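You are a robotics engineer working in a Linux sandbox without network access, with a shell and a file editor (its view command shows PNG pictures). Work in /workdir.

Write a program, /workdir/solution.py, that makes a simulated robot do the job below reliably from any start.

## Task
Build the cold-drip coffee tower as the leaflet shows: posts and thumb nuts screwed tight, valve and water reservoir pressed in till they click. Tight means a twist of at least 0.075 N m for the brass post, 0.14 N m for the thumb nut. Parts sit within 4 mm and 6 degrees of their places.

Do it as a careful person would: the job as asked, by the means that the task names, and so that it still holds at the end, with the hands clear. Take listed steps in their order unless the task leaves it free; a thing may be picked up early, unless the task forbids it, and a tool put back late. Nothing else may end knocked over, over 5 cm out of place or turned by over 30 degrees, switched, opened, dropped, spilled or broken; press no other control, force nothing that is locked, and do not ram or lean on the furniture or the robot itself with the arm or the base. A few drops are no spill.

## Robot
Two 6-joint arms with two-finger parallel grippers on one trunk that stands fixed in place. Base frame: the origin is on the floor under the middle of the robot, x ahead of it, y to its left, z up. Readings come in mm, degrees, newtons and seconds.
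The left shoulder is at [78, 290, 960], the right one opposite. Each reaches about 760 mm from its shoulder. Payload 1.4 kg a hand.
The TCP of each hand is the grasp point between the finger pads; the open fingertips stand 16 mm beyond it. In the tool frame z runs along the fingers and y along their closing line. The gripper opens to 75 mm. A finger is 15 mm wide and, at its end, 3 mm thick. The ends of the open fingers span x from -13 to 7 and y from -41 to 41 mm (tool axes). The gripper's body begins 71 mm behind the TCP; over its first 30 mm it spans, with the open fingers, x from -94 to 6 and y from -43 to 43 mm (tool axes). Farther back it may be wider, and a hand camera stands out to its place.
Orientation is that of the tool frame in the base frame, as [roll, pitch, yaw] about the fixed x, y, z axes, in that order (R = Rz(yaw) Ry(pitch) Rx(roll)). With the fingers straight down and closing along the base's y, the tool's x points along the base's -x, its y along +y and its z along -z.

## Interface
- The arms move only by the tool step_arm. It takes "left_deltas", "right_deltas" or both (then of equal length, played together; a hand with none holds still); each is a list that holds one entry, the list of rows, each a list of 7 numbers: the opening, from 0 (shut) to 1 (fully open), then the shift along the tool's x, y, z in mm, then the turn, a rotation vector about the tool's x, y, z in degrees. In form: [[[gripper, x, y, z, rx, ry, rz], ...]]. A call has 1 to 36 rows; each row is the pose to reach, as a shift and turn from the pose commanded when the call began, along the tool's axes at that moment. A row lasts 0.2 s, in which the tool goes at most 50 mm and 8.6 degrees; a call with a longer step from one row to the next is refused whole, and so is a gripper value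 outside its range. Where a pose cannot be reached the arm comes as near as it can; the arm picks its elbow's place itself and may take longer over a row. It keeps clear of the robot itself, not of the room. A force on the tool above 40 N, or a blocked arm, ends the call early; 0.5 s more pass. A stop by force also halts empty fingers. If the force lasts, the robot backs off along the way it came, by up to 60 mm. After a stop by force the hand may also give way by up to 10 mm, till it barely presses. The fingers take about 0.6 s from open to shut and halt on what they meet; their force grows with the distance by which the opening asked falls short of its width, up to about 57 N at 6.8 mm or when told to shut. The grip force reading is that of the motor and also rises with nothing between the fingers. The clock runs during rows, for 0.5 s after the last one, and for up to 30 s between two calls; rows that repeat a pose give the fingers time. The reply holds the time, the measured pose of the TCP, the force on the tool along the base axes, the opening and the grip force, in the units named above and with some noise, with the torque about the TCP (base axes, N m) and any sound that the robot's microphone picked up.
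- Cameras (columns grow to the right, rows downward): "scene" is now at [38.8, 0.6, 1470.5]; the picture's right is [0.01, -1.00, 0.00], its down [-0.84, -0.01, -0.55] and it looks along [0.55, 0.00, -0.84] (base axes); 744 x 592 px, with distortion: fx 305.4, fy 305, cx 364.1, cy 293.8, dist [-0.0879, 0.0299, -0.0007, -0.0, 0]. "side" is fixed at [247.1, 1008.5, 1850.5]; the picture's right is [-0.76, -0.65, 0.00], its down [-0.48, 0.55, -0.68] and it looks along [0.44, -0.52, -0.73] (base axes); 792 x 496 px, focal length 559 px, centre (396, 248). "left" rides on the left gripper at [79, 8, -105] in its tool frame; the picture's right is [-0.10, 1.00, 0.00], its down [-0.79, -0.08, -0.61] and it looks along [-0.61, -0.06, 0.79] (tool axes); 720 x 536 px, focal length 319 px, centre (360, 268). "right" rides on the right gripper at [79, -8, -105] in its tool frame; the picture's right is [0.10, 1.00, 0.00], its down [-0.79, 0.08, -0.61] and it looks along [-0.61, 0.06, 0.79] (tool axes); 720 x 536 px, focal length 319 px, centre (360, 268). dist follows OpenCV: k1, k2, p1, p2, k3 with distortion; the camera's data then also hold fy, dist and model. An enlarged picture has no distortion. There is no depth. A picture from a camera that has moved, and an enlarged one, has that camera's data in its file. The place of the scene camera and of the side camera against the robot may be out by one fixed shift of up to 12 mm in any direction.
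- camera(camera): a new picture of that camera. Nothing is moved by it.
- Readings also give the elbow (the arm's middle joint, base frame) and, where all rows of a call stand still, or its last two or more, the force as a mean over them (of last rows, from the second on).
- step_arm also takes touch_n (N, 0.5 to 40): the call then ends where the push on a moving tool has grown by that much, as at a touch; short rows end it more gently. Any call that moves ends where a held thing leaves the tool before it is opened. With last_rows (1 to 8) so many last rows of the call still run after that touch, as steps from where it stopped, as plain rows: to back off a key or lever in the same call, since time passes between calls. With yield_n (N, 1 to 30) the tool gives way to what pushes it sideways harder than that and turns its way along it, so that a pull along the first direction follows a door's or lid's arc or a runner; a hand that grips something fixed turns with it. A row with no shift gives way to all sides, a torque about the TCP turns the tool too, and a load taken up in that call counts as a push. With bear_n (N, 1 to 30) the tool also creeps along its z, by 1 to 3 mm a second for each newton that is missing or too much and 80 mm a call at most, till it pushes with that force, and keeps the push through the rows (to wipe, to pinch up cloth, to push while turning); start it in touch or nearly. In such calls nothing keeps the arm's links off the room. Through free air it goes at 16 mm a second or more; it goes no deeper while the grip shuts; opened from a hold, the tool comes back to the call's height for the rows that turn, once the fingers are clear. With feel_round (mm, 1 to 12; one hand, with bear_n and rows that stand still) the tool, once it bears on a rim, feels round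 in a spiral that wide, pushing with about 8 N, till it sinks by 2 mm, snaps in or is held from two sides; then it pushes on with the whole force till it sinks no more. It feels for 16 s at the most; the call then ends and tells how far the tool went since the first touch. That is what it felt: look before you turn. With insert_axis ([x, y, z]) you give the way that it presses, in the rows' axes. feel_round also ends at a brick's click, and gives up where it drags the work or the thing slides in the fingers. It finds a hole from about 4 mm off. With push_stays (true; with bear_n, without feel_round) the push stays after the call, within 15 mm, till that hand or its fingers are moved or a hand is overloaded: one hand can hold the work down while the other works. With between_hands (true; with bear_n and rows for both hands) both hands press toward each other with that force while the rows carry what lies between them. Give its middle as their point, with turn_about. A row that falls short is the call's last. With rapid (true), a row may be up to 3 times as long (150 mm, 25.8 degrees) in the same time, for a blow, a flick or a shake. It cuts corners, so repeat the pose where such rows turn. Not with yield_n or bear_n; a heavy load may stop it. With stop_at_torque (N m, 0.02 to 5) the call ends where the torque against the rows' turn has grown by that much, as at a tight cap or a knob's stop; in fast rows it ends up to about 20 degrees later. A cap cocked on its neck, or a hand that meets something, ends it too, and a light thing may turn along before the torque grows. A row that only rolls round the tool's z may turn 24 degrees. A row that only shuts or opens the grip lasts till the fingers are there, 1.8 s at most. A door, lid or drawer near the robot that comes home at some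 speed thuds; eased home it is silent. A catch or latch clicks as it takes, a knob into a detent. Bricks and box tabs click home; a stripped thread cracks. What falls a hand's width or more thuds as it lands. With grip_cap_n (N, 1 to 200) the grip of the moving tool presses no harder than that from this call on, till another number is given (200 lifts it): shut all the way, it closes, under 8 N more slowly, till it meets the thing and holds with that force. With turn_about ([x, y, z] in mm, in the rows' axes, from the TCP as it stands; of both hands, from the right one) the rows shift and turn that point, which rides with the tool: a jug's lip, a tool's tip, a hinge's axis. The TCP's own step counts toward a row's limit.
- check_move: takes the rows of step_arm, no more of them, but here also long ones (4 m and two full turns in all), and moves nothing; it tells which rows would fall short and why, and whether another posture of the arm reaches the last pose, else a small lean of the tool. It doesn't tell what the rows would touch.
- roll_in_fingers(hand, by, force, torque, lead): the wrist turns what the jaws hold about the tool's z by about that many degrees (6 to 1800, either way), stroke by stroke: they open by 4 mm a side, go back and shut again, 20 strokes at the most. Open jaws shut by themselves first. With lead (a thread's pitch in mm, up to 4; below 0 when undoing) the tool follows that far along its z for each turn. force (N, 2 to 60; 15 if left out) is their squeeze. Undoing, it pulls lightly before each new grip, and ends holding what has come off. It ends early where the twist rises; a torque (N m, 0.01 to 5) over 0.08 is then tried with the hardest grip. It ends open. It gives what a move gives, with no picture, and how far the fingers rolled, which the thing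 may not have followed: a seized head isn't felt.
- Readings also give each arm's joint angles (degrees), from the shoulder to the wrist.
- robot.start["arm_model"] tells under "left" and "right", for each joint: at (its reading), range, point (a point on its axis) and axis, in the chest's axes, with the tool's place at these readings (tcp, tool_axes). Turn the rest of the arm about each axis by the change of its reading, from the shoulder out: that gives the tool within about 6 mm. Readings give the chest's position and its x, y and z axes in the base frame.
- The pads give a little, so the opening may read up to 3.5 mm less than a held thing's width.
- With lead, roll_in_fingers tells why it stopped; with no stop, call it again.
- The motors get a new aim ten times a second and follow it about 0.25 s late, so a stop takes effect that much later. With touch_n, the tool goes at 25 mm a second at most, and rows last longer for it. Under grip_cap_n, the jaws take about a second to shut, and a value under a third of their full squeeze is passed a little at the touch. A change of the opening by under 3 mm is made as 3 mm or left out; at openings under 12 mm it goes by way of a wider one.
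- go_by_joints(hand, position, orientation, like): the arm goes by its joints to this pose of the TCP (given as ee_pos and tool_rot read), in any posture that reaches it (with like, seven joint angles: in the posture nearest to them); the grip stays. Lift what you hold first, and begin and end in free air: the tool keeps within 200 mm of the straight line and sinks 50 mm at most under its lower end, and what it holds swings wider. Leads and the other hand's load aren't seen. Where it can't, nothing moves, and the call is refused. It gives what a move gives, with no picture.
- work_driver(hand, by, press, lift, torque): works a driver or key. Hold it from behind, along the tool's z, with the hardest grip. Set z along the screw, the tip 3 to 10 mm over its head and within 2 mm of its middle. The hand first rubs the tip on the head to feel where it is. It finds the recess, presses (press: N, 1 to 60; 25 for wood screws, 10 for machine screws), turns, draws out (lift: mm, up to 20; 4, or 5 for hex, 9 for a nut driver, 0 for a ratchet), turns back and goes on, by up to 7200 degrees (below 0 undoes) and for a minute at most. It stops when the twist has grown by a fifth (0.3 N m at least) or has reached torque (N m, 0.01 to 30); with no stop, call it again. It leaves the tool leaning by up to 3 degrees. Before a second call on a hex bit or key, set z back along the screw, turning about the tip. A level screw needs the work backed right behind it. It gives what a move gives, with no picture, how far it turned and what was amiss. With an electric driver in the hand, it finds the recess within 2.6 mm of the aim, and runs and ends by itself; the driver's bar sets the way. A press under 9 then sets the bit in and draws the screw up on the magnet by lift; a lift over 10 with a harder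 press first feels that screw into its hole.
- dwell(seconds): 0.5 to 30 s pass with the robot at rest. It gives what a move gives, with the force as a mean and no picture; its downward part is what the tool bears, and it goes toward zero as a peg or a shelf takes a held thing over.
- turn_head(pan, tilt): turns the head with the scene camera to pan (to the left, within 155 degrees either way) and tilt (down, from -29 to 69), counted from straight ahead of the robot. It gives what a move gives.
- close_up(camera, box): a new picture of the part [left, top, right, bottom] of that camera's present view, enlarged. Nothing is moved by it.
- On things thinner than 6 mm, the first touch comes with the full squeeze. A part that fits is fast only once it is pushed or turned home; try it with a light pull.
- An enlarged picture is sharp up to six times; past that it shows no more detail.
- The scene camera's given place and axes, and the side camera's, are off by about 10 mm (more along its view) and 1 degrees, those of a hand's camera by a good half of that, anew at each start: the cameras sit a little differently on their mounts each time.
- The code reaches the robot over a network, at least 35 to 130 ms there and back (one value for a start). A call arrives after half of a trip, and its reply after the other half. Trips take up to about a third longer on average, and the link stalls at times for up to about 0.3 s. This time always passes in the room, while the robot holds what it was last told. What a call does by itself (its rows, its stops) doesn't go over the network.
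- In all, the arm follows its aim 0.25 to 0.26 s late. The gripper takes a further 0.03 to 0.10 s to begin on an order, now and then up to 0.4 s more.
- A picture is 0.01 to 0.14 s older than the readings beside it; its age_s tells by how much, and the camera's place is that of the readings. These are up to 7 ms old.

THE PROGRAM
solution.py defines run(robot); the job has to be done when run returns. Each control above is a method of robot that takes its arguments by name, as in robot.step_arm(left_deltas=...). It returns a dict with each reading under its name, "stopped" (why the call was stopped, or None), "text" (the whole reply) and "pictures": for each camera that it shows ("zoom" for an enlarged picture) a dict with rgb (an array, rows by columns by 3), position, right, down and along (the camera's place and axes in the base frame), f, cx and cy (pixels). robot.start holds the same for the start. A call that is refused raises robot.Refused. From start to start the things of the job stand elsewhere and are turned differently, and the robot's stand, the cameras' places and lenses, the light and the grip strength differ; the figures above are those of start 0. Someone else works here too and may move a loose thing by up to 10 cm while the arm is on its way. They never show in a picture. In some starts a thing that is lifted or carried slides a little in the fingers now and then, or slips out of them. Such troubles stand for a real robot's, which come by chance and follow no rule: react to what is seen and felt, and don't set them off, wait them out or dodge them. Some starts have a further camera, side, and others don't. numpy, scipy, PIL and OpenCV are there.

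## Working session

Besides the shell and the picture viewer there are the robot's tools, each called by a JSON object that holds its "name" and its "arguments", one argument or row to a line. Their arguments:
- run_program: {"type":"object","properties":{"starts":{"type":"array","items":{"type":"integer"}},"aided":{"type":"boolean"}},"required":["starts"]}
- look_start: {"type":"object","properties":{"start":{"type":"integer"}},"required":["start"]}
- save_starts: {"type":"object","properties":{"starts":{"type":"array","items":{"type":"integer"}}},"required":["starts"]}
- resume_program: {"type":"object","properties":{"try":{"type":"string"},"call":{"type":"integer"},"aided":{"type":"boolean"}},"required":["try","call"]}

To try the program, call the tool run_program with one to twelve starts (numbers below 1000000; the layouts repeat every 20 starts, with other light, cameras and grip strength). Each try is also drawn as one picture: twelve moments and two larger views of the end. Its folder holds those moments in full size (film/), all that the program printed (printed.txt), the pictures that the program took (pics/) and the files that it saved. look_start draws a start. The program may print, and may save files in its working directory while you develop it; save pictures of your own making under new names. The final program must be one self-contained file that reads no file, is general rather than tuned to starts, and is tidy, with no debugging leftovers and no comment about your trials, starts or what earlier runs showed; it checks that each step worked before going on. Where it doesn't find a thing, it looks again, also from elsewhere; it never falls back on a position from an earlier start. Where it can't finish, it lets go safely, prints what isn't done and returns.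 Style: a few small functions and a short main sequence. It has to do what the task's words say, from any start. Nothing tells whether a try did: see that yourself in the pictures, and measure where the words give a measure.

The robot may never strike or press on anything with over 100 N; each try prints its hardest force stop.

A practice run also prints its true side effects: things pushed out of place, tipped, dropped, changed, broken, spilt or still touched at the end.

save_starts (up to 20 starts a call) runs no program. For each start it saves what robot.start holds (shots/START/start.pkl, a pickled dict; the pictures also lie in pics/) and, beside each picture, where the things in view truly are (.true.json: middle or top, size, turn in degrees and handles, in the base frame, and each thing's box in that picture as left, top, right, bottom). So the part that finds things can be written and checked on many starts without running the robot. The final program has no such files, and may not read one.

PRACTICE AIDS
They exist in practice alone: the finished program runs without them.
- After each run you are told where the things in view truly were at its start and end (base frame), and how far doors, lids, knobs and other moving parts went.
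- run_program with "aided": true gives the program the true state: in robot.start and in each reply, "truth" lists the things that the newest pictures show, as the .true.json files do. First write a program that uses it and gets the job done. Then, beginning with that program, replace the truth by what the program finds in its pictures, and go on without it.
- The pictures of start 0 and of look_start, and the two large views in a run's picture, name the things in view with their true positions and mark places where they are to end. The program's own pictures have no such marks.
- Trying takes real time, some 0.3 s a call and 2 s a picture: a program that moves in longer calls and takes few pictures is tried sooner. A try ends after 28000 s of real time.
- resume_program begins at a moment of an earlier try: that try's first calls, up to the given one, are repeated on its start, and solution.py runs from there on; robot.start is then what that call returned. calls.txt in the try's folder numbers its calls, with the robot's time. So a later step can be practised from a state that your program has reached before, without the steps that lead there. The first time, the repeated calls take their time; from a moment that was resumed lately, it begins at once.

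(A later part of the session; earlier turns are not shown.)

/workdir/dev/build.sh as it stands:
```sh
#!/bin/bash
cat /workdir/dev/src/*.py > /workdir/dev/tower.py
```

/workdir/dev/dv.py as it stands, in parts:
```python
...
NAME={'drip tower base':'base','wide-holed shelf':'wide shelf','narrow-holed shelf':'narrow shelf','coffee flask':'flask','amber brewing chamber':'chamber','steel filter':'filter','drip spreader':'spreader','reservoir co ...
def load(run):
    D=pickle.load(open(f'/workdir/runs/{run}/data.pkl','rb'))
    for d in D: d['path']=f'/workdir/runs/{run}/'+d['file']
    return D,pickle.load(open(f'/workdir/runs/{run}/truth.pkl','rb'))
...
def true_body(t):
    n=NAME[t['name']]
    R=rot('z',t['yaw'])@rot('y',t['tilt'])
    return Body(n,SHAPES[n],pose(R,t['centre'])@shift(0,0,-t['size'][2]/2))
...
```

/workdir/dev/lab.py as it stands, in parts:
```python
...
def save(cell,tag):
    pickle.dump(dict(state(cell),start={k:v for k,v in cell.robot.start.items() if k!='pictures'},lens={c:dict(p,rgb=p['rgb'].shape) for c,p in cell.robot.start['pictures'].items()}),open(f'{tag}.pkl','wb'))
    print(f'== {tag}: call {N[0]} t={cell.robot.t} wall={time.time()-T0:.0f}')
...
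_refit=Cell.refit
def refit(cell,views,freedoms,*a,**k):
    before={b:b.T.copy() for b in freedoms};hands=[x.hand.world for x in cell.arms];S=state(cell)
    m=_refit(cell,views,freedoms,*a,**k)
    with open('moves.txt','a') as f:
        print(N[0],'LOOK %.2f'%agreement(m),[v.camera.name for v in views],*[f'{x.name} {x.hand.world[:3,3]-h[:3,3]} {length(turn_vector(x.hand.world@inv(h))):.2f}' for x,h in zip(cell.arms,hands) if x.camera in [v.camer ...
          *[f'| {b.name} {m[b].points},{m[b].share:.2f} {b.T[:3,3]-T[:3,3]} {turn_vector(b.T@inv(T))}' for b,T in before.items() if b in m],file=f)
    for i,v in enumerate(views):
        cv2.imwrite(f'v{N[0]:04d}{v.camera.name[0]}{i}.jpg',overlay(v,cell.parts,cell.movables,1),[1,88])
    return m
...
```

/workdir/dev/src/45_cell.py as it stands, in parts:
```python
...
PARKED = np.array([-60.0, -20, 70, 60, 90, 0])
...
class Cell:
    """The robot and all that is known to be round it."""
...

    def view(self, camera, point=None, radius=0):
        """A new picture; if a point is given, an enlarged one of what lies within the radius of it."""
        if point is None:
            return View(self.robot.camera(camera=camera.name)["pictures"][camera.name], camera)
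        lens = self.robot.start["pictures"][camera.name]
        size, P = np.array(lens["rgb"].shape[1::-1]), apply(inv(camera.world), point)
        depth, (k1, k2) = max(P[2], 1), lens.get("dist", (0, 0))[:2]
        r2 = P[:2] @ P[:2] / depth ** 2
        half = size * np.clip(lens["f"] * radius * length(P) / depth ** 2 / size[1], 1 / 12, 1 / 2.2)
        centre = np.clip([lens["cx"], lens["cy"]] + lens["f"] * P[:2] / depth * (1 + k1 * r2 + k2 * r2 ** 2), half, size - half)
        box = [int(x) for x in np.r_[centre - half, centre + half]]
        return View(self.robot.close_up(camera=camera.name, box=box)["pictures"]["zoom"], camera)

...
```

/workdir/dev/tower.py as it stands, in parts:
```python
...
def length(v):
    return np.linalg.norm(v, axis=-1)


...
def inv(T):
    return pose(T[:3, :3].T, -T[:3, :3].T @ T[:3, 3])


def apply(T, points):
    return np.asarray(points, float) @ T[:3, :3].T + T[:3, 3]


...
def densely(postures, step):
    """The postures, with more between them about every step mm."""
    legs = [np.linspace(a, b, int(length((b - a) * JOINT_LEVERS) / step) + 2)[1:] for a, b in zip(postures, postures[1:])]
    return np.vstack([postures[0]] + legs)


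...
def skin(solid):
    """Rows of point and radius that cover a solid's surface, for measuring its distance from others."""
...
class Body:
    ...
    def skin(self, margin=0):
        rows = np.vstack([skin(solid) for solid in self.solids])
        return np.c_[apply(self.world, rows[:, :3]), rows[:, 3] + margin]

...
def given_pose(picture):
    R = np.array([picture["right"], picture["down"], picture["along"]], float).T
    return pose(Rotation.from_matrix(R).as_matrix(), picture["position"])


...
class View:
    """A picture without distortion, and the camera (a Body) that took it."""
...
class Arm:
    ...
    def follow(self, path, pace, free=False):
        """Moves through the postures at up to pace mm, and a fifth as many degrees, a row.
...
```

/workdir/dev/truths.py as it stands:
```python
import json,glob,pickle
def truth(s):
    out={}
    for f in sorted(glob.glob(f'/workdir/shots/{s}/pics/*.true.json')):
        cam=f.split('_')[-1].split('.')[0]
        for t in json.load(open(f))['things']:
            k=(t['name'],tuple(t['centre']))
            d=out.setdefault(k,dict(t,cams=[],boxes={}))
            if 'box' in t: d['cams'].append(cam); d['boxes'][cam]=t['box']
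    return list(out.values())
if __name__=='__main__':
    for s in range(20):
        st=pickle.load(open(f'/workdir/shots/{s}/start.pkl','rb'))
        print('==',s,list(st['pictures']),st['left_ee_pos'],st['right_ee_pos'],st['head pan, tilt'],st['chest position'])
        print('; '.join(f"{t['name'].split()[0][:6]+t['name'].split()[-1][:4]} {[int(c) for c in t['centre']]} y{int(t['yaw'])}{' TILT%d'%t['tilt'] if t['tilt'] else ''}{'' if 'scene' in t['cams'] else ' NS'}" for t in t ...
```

View /workdir/start0/pics/000_scene.png

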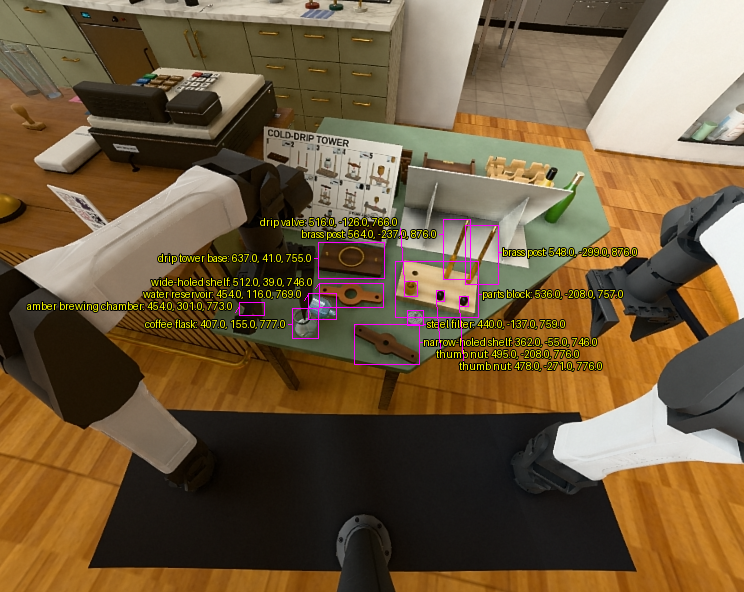

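```bash
cd /workdir/dev; export OMP_NUM_THREADS=1 OPENBLAS_NUM_THREADS=1; cat collect.py | head -40; python - <<'E'
from dv import *
D,tr=load('006_start13')
for d in D[:6]:
    p=d['pic'];print(d['tag'],d['file'],cv2.imread(d['path']).shape,{k:(np.round(v,2) if k!='model' else v) for k,v in p.items() if k!='rgb'})
# extents of all parts in the scene picture and on the table
P=[]
for s in range(20):
    S=pickle.load(open(f'/workdir/shots/{s}/start.pkl','rb'))
    c=np.array([t['centre'] for t in truth(s) if t['name'] in NAME]);p=S['pictures']['scene']
    print(s,c.min(0),c.max(0),S['left_ee_pos'],S['right_ee_pos'],S['head pan, tilt'],p['rgb'].shape,round(p['f']),S['pictures']['left']['rgb'].shape)
E
```

```text
import pickle,time
from kin import *
def T(r,h): return pose(Rot.from_euler('xyz',r[h+'_tool_rot'],degrees=True).as_matrix(),r[h+'_ee_pos'])
class R:
    def __init__(s,robot):
        s.robot=robot;s.cmd={h:T(robot.start,h) for h in SIDE};s.g={h:1 for h in SIDE};s.last=robot.start;s.data=[];s.full={}
    def go(s,h,G,g=None):
        if g is not None: s.g[h]=g
        q0=ik(h,s.cmd[h]);q1=ik(h,G) if np.ndim(G)==2 else np.array(G,float)
        n=2
        while 1:
            P=[fk(h,q0+(q1-q0)*i/n) for i in range(n+1)]
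            D=[inv(a)@b for a,b in zip(P,P[1:])]
            if max(np.linalg.norm(d[:3,3]) for d in D)<45 and max(Rot.from_matrix(d[:3,:3]).magnitude() for d in D)<np.radians(7.5): break
            n+=1
        P=P[1:]+[P[-1]]*2
        for k in range(0,len(P),14):
            rows=[]
            for p in P[k:k+14]:
                d=inv(s.cmd[h])@p;rows.append([s.g[h],*d[:3,3],*Rot.from_matrix(d[:3,:3]).as_rotvec(degrees=True)])
            s.last=s.robot.step_arm(**{h+'_deltas':[rows]});s.cmd[h]=p
            if s.last['stopped']: print('STOP',s.last['stopped'])
    def pic(s,cam,box=None,tag=''):
        r=s.robot.camera(camera=cam) if box is None else s.robot.close_up(camera=cam,box=[int(b) for b in box])
        p=list(r['pictures'].values())[0]
        if box is None: s.full[cam]=p
        import cv2
        n=len(s.data);cv2.imwrite(f'd{n:03d}.jpg',p['rgb'][...,::-1],[1,97])
        s.data.append(dict(cam=cam,tag=tag,box=box,file=f'd{n:03d}.jpg',pic={k:v for k,v in p.items() if k!='rgb'},read={k:v for k,v in s.last.items() if k not in('pictures','text')},cmd=dict(s.cmd)))
        pickle.dump(s.data,open('data.pkl','wb'))
        return r
    def zoom(s,cam,X,z=6,tag=''):
        p=s.full[cam];d=np.array(X)-p['position'];x,y=d@p['right']/(d@p['along']),d@p['down']/(d@p['along'])
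        k=1-.0879*(x*x+y*y)+.03*(x*x+y*y)**2 if cam=='scene' else 1
        H,W=p['rgb'].shape[:2];u=np.clip(p['cx']+p['f']*x*k,W/2/z,W-W/2/z);v=np.clip(p['cy']+p['f']*y*k,H/2/z,H-H/2/z)
        s.pic(cam,[u-W/2/z,v-H/2/z,u+W/2/z,v+H/2/z],tag)
PARK=[-60,-20,70,60,90,0]
def run(robot):
    r=R(robot);rng=np.random.default_rng(0)
    for h in SIDE: r.go(h,PARK)
 d000.jpg (592, 744, 3) {'position': array([  41.8,   -0.3, 1473.6]), 'right': array([-0., -1.,  0.]), 'down': array([-0.82,  0.  , -0.58]), 'along': array([ 0.58, -0.  , -0.82]), 'f': np.float64(339.6), 'cx': np.float64(364.1), 'cy': np.float64(293.8), 'fy': np.float64(339.2), 'dist': array([-0.09,  0.03, -0.  , -0.  ,  0.  ]), 'model': 'radial', 'age_s': np.float64(0.02)}
drip tower base d001.jpg (590, 744, 3) {'position': array([  41.8,   -0.3, 1473.6]), 'right': array([-0., -1.,  0.]), 'down': array([-0.82,  0.  , -0.58]), 'along': array([ 0.58, -0.  , -0.82]), 'f': np.float64(1838.4), 'cx': np.float64(240.4), 'cy': np.float64(482.9), 'age_s': np.float64(0.05)}
wide-holed shelf d002.jpg (590, 744, 3) {'position': array([  41.8,   -0.3, 1473.6]), 'right': array([-0., -1.,  0.]), 'down': array([-0.82,  0.  , -0.58]), 'along': array([ 0.58, -0.  , -0.82]), 'f': np.float64(1844.3), 'cx': np.float64(240.3), 'cy': np.float64(290.8), 'age_s': np.float64(0.02)}
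narrow-holed shelf d003.jpg (590, 744, 3) {'position': array([  41.8,   -0.3, 1473.6]), 'right': array([-0., -1.,  0.]), 'down': array([-0.82,  0.  , -0.58]), 'along': array([ 0.58, -0.  , -0.82]), 'f': np.float64(1834.3), 'cx': np.float64(314.7), 'cy': np.float64(80.1), 'age_s': np.float64(0.05)}
coffee flask d004.jpg (590, 744, 3) {'position': array([  41.8,   -0.3, 1473.6]), 'right': array([-0., -1.,  0.]), 'down': array([-0.82,  0.  , -0.58]), 'along': array([ 0.58, -0.  , -0.82]), 'f': np.float64(1815.3), 'cx': np.float64(854.5), 'cy': np.float64(227.6), 'age_s': np.float64(0.03)}
amber brewing chamber d005.jpg (590, 744, 3) {'position': array([  41.8,   -0.3, 1473.6]), 'right': array([-0., -1.,  0.]), 'down': array([-0.82,  0.  , -0.58]), 'along': array([ 0.58, -0.  , -0.82]), 'f': np.float64(1834.3), 'cx': np.float64(577.8), 'cy': np.float64(310.1), 'age_s': np.float64(0.05)}
0 [ 362. -299.  746.] [637. 301. 876.] [300.0, 145.1, 1011.5] [269.2, -456.9, 997.0] [0.4, 56.9] (592, 744, 3) 305 (536, 720, 3)
1 [ 270. -310.  746.] [548. 310. 876.] [300.9, 143.6, 993.5] [274.4, -446.4, 992.2] [6.9, 57.6] (592, 744, 3) 355 (536, 720, 3)
2 [ 296. -306.  746.] [612. 344. 876.] [280.5, 181.6, 1012.0] [318.5, -100.8, 960.6] [-1.6, 57.6] (592, 744, 3) 366 (536, 720, 3)
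3 [ 281. -340.  746.] [708. 223. 876.] [302.9, 139.2, 961.0] [296.5, -150.0, 990.1] [-10.1, 59.8] (592, 744, 3) 325 (536, 720, 3)
4 [ 293. -512.  746.] [675. 149. 876.] [272.1, 29.9, 961.3] [213.0, -517.6, 1016.0] [-11.7, 57.3] (592, 744, 3) 372 (536, 720, 3)
5 [ 339. -233.  746.] [645. 391. 876.] [325.6, 224.7, 959.6] [287.7, -425.0, 957.5] [4.3, 54.5] (592, 744, 3) 311 (536, 720, 3)
6 [ 355. -324.  746.] [680. 285. 876.] [307.9, 541.6, 960.1] [275.6, -446.2, 1023.3] [-13.1, 51.1] (592, 744, 3) 369 (536, 720, 3)
7 [ 296. -116.  746.] [684. 461. 876.] [326.6, 325.5, 959.8] [309.2, -371.2, 956.8] [12.7, 57.6] (592, 744, 3) 344 (536, 720, 3)
8 [ 308. -271.  746.] [616. 393. 876.] [323.8, 225.2, 960.4] [266.8, -56.0, 960.6] [6.1, 58.2] (592, 744, 3) 423 (536, 720, 3)
9 [ 346. -409.  746.] [667. 219. 876.] [286.0, 426.3, 1008.5] [235.3, -496.5, 959.5] [-7.4, 48.9] (592, 744, 3) 374 (536, 720, 3)
10 [ 362. -484.  746.] [698. 163. 876.] [292.2, 410.1, 959.2] [218.9, -505.3, 984.2] [-6.6, 60.9] (592, 744, 3) 424 (536, 720, 3)
11 [238. -44. 746.] [627. 525. 876.] [238.7, 312.1, 989.0] [315.9, -347.3, 956.4] [30.8, 59.3] (592, 744, 3) 341 (536, 720, 3)
12 [ 391. -279.  746.] [693. 336. 876.] [287.4, 166.2, 1005.6] [286.5, -430.9, 959.5] [13.9, 56.9] (592, 744, 3) 325 (536, 720, 3)
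13 [ 366. -375.  746.] [662. 214. 876.] [277.7, 442.4, 960.7] [246.3, -483.4, 959.7] [-0.2, 54.9] (592, 744, 3) 340 (536, 720, 3)
14 [ 296. -126.  746.] [779. 454. 876.] [308.6, 245.5, 1004.8] [269.6, -34.6, 961.5] [11.8, 55.5] (592, 744, 3) 337 (536, 720, 3)
15 [ 368. -315.  746.] [699. 284. 876.] [305.4, 131.5, 960.4] [304.5, -137.6, 998.5] [3.6, 55.8] (592, 744, 3) 312 (536, 720, 3)
16 [ 321. -301.  746.] [607. 328. 876.] [300.9, 142.7, 961.1] [317.4, -98.9, 960.8] [0.1, 57.9] (592, 744, 3) 384 (536, 720, 3)
17 [ 311. -384.  746.] [595. 222. 876.] [265.5, 58.3, 961.0] [241.5, -486.0, 959.9] [-6.0, 58.8] (592, 744, 3) 385 (536, 720, 3)
18 [ 273. -296.  746.] [543. 319. 876.] [345.7, 192.7, 960.2] [283.9, -431.5, 959.3] [8.0, 61.3] (592, 744, 3) 307 (536, 720, 3)
19 [ 344. -292.  746.] [659. 409. 876.] [332.4, 214.2, 985.6] [276.3, -445.3, 1005.9] [-1.0, 52.9] (592, 744, 3) 356 (536, 720, 3)
```

```bash
cd /workdir/dev; export OMP_NUM_THREADS=1 OPENBLAS_NUM_THREADS=1; python - <<'E'
from dv import *
for s in range(20):
    S=pickle.load(open(f'/workdir/shots/{s}/start.pkl','rb'));p=S['pictures']['scene'];C=given_pose(p)
    B=[true_body(t) for t in truth(s) if t['name'] in NAME]
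    P=apply(inv(C),np.vstack([b.skin()[:,:3] for b in B]));n=P[:,:2]/P[:,2:]
    c=C[:3,3]+C[:3,2]*(740-C[2,3])/C[2,2]
    print(s,n.min(0),n.max(0),c[:2].round(),len(B),sorted(set(t['name'] for t in truth(s) if t['name'] not in NAME))[:9] if s<2 else '')
E
```

```text
0 [-0.41 -0.26] [0.45 0.23] [514.   4.] 14 []
1 [-0.36 -0.2 ] [0.59 0.32] [496.  66.] 15 []
2 [-0.48 -0.26] [0.43 0.27] [501. -15.] 15 
3 [-0.42 -0.23] [0.41 0.22] [449. -88.] 15 
4 [-0.35 -0.31] [0.55 0.26] [ 494. -112.] 15 
5 [-0.46 -0.21] [0.4  0.29] [565.  46.] 15 
6 [-0.52 -0.2 ] [0.26 0.34] [ 626. -157.] 15 
7 [-0.46 -0.35] [0.36 0.18] [487. 120.] 14 
8 [-0.46 -0.25] [0.51 0.23] [485.  57.] 15 
9 [-0.4  -0.19] [0.41 0.35] [691. -97.] 14 
10 [-0.31 -0.4 ] [0.59 0.08] [432. -55.] 15 
11 [-0.35 -0.28] [0.58 0.18] [395. 262.] 14 
12 [-0.31 -0.26] [0.63 0.22] [499. 134.] 15 
13 [-0.3  -0.25] [0.52 0.21] [558.  -2.] 15 
14 [-0.41 -0.26] [0.37 0.31] [532. 121.] 15 
15 [-0.36 -0.34] [0.48 0.18] [537.  37.] 15 
16 [-0.45 -0.25] [0.45 0.25] [494.   1.] 15 
17 [-0.41 -0.31] [0.47 0.22] [474. -55.] 15 
18 [-0.39 -0.29] [0.59 0.19] [423.  66.] 15 
19 [-0.58 -0.17] [0.41 0.29] [602. -12.] 15 
```

View /workdir/runs/006_start10/d000.jpg

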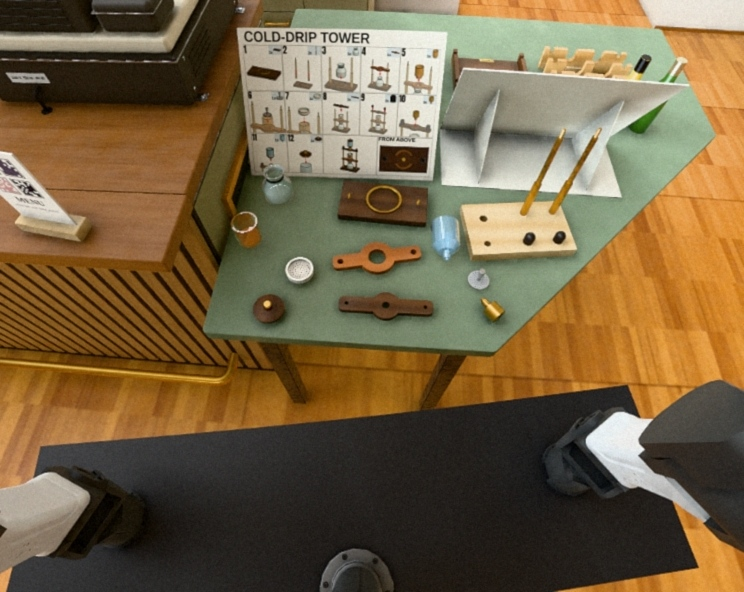

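```bash
cd /workdir/dev; python - <<'E'
import re
p='src/45_cell.py';s=open(p).read()
a=s.index('    def view(self');b=s.index('    def refit(')
s=s[:a]+'''    def enlarged(self, camera, slope, spread):
        """An enlarged picture round a ray of the camera; slope and spread (upward) are tangents of angles."""
        lens = self.robot.start["pictures"][camera.name]
        size, (k1, k2), r2 = np.array(lens["rgb"].shape[1::-1]), lens.get("dist", (0, 0))[:2], slope @ slope
        half = size * np.clip(lens["f"] * spread / size[1], 1 / 12, 1 / 2.2)
        centre = np.clip([lens["cx"], lens["cy"]] + lens["f"] * slope * (1 + k1 * r2 + k2 * r2 ** 2), half, size - half)
        box = [int(x) for x in np.r_[centre - half, centre + half]]
        return self.robot.close_up(camera=camera.name, box=box)["pictures"]["zoom"]

    def view(self, camera, point=None, radius=0):
        """A new picture; if a point is given, an enlarged one of what lies within the radius of it."""
        if point is None:
            return View(self.robot.camera(camera=camera.name)["pictures"][camera.name], camera)
        P = apply(inv(camera.world), point)
        depth = max(P[2], 1)
        return View(self.enlarged(camera, P[:2] / depth, radius * length(P) / depth ** 2), camera)

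    def panorama(self):
        """The whole table, put together from nine enlarged pictures of the scene camera."""
        whole = {"rgb": np.zeros((1650, 2100, 3), np.uint8), "f": 1400, "cx": 1050, "cy": 965}
        for slope in itertools.product((-0.5, 0, 0.5), (-0.49, -0.1, 0.29)):
            tile = self.enlarged(self.head, np.array(slope), 0.205)
            k = whole["f"] / tile["f"]
            warp = np.array([[k, 0, whole["cx"] - 0.5 - k * (tile["cx"] - 0.5)], [0, k, whole["cy"] - 0.5 - k * (tile["cy"] - 0.5)]])
            cv2.warpAffine(np.ascontiguousarray(tile["rgb"], np.uint8), warp, (2100, 1650), whole["rgb"], borderMode=cv2.BORDER_TRANSPARENT)
        return View(whole, self.head)

'''+s[b:]
open(p,'w').write(s)
E
./build.sh; cat > exp2.py <<'E'
from lab import *
@guarded
def run(robot):
    cell=Cell(robot)
    for a in cell.arms: a.follow(densely([a.posture,PARKED],40),75)
    r=robot.camera(camera='scene');tr=r['truth']
    v=cell.panorama();cv2.imwrite('pano.png',v.rgb[...,::-1]);pickle.dump(tr,open('truth.pkl','wb'));save(cell,'park')
E
cat > ../solution.py <<'E'
import sys
sys.path.insert(0,'/workdir/dev')
from exp2 import run
E
```

```text
(no output)
```

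{"name": "run_program", "arguments": {
  "starts": [20],
  "aided": true
}}

```text
start 20: the program ran to its end; ended at 6 s after 12 calls; force stops 0; side effects: none; picture: runs/020_start20/film.png
truly, at the start (base frame, mm): drip tower base middle [637.0, 41.0, 755.0], turned -98.0 degrees; wide-holed shelf middle [512.0, 39.0, 746.0], turned -98.0 degrees; narrow-holed shelf middle [362.0, -55.0, 746.0], turned 62.0 degrees; coffee flask middle [407.0, 155.0, 777.0], turned -158.0 degrees; amber brewing chamber middle [454.0, 301.0, 773.0], turned 19.0 degrees; steel filter middle [440.0, -137.0, 759.0], turned -101.0 degrees; drip spreader middle [621.0, 204.0, 749.0], turned -122.0 degrees; reservoir cover middle [595.0, 350.0, 754.0], turned 116.0 degrees; brass post middle [564.0, -237.0, 876.0], turned -105.0 degrees; thumb nut middle [495.0, -208.0, 776.0], turned -105.0 degrees; brass post middle [548.0, -299.0, 876.0], turned -105.0 degrees; thumb nut middle [478.0, -271.0, 776.0], turned -105.0 degrees; drip valve middle [516.0, -126.0, 766.0], turned -105.0 degrees; water reservoir middle [454.0, 116.0, 769.0], turned 154.0 degrees; parts block middle [536.0, -208.0, 757.0], turned -105.0 degrees
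truly, at the end (base frame, mm): drip tower base middle [637.0, 41.0, 755.0], turned -98.0 degrees; wide-holed shelf middle [512.0, 39.0, 746.0], turned -98.0 degrees; narrow-holed shelf middle [362.0, -55.0, 746.0], turned 62.0 degrees; coffee flask middle [407.0, 155.0, 777.0], turned -158.0 degrees; amber brewing chamber middle [454.0, 301.0, 773.0], turned 19.0 degrees; steel filter middle [440.0, -137.0, 759.0], turned -101.0 degrees; drip spreader middle [621.0, 204.0, 749.0], turned -122.0 degrees; reservoir cover middle [595.0, 350.0, 754.0], turned 116.0 degrees; brass post middle [564.0, -237.0, 876.0], turned -105.0 degrees; thumb nut middle [495.0, -208.0, 776.0], turned -105.0 degrees; brass post middle [548.0, -299.0, 876.0], turned -105.0 degrees; thumb nut middle [478.0, -271.0, 776.0], turned -105.0 degrees; drip valve middle [516.0, -126.0, 766.0], turned -105.0 degrees; water reservoir middle [454.0, 116.0, 769.0], turned 154.0 degrees
== park: call 12 t=5.6 wall=9
```

```bash
cd /workdir; python -c "
import cv2
im=cv2.imread('runs/020_start20/pano.png');cv2.imwrite('pics/a.jpg',cv2.resize(im,None,fx=.55,fy=.55,interpolation=cv2.INTER_AREA))"
```

```text
(no output)
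```

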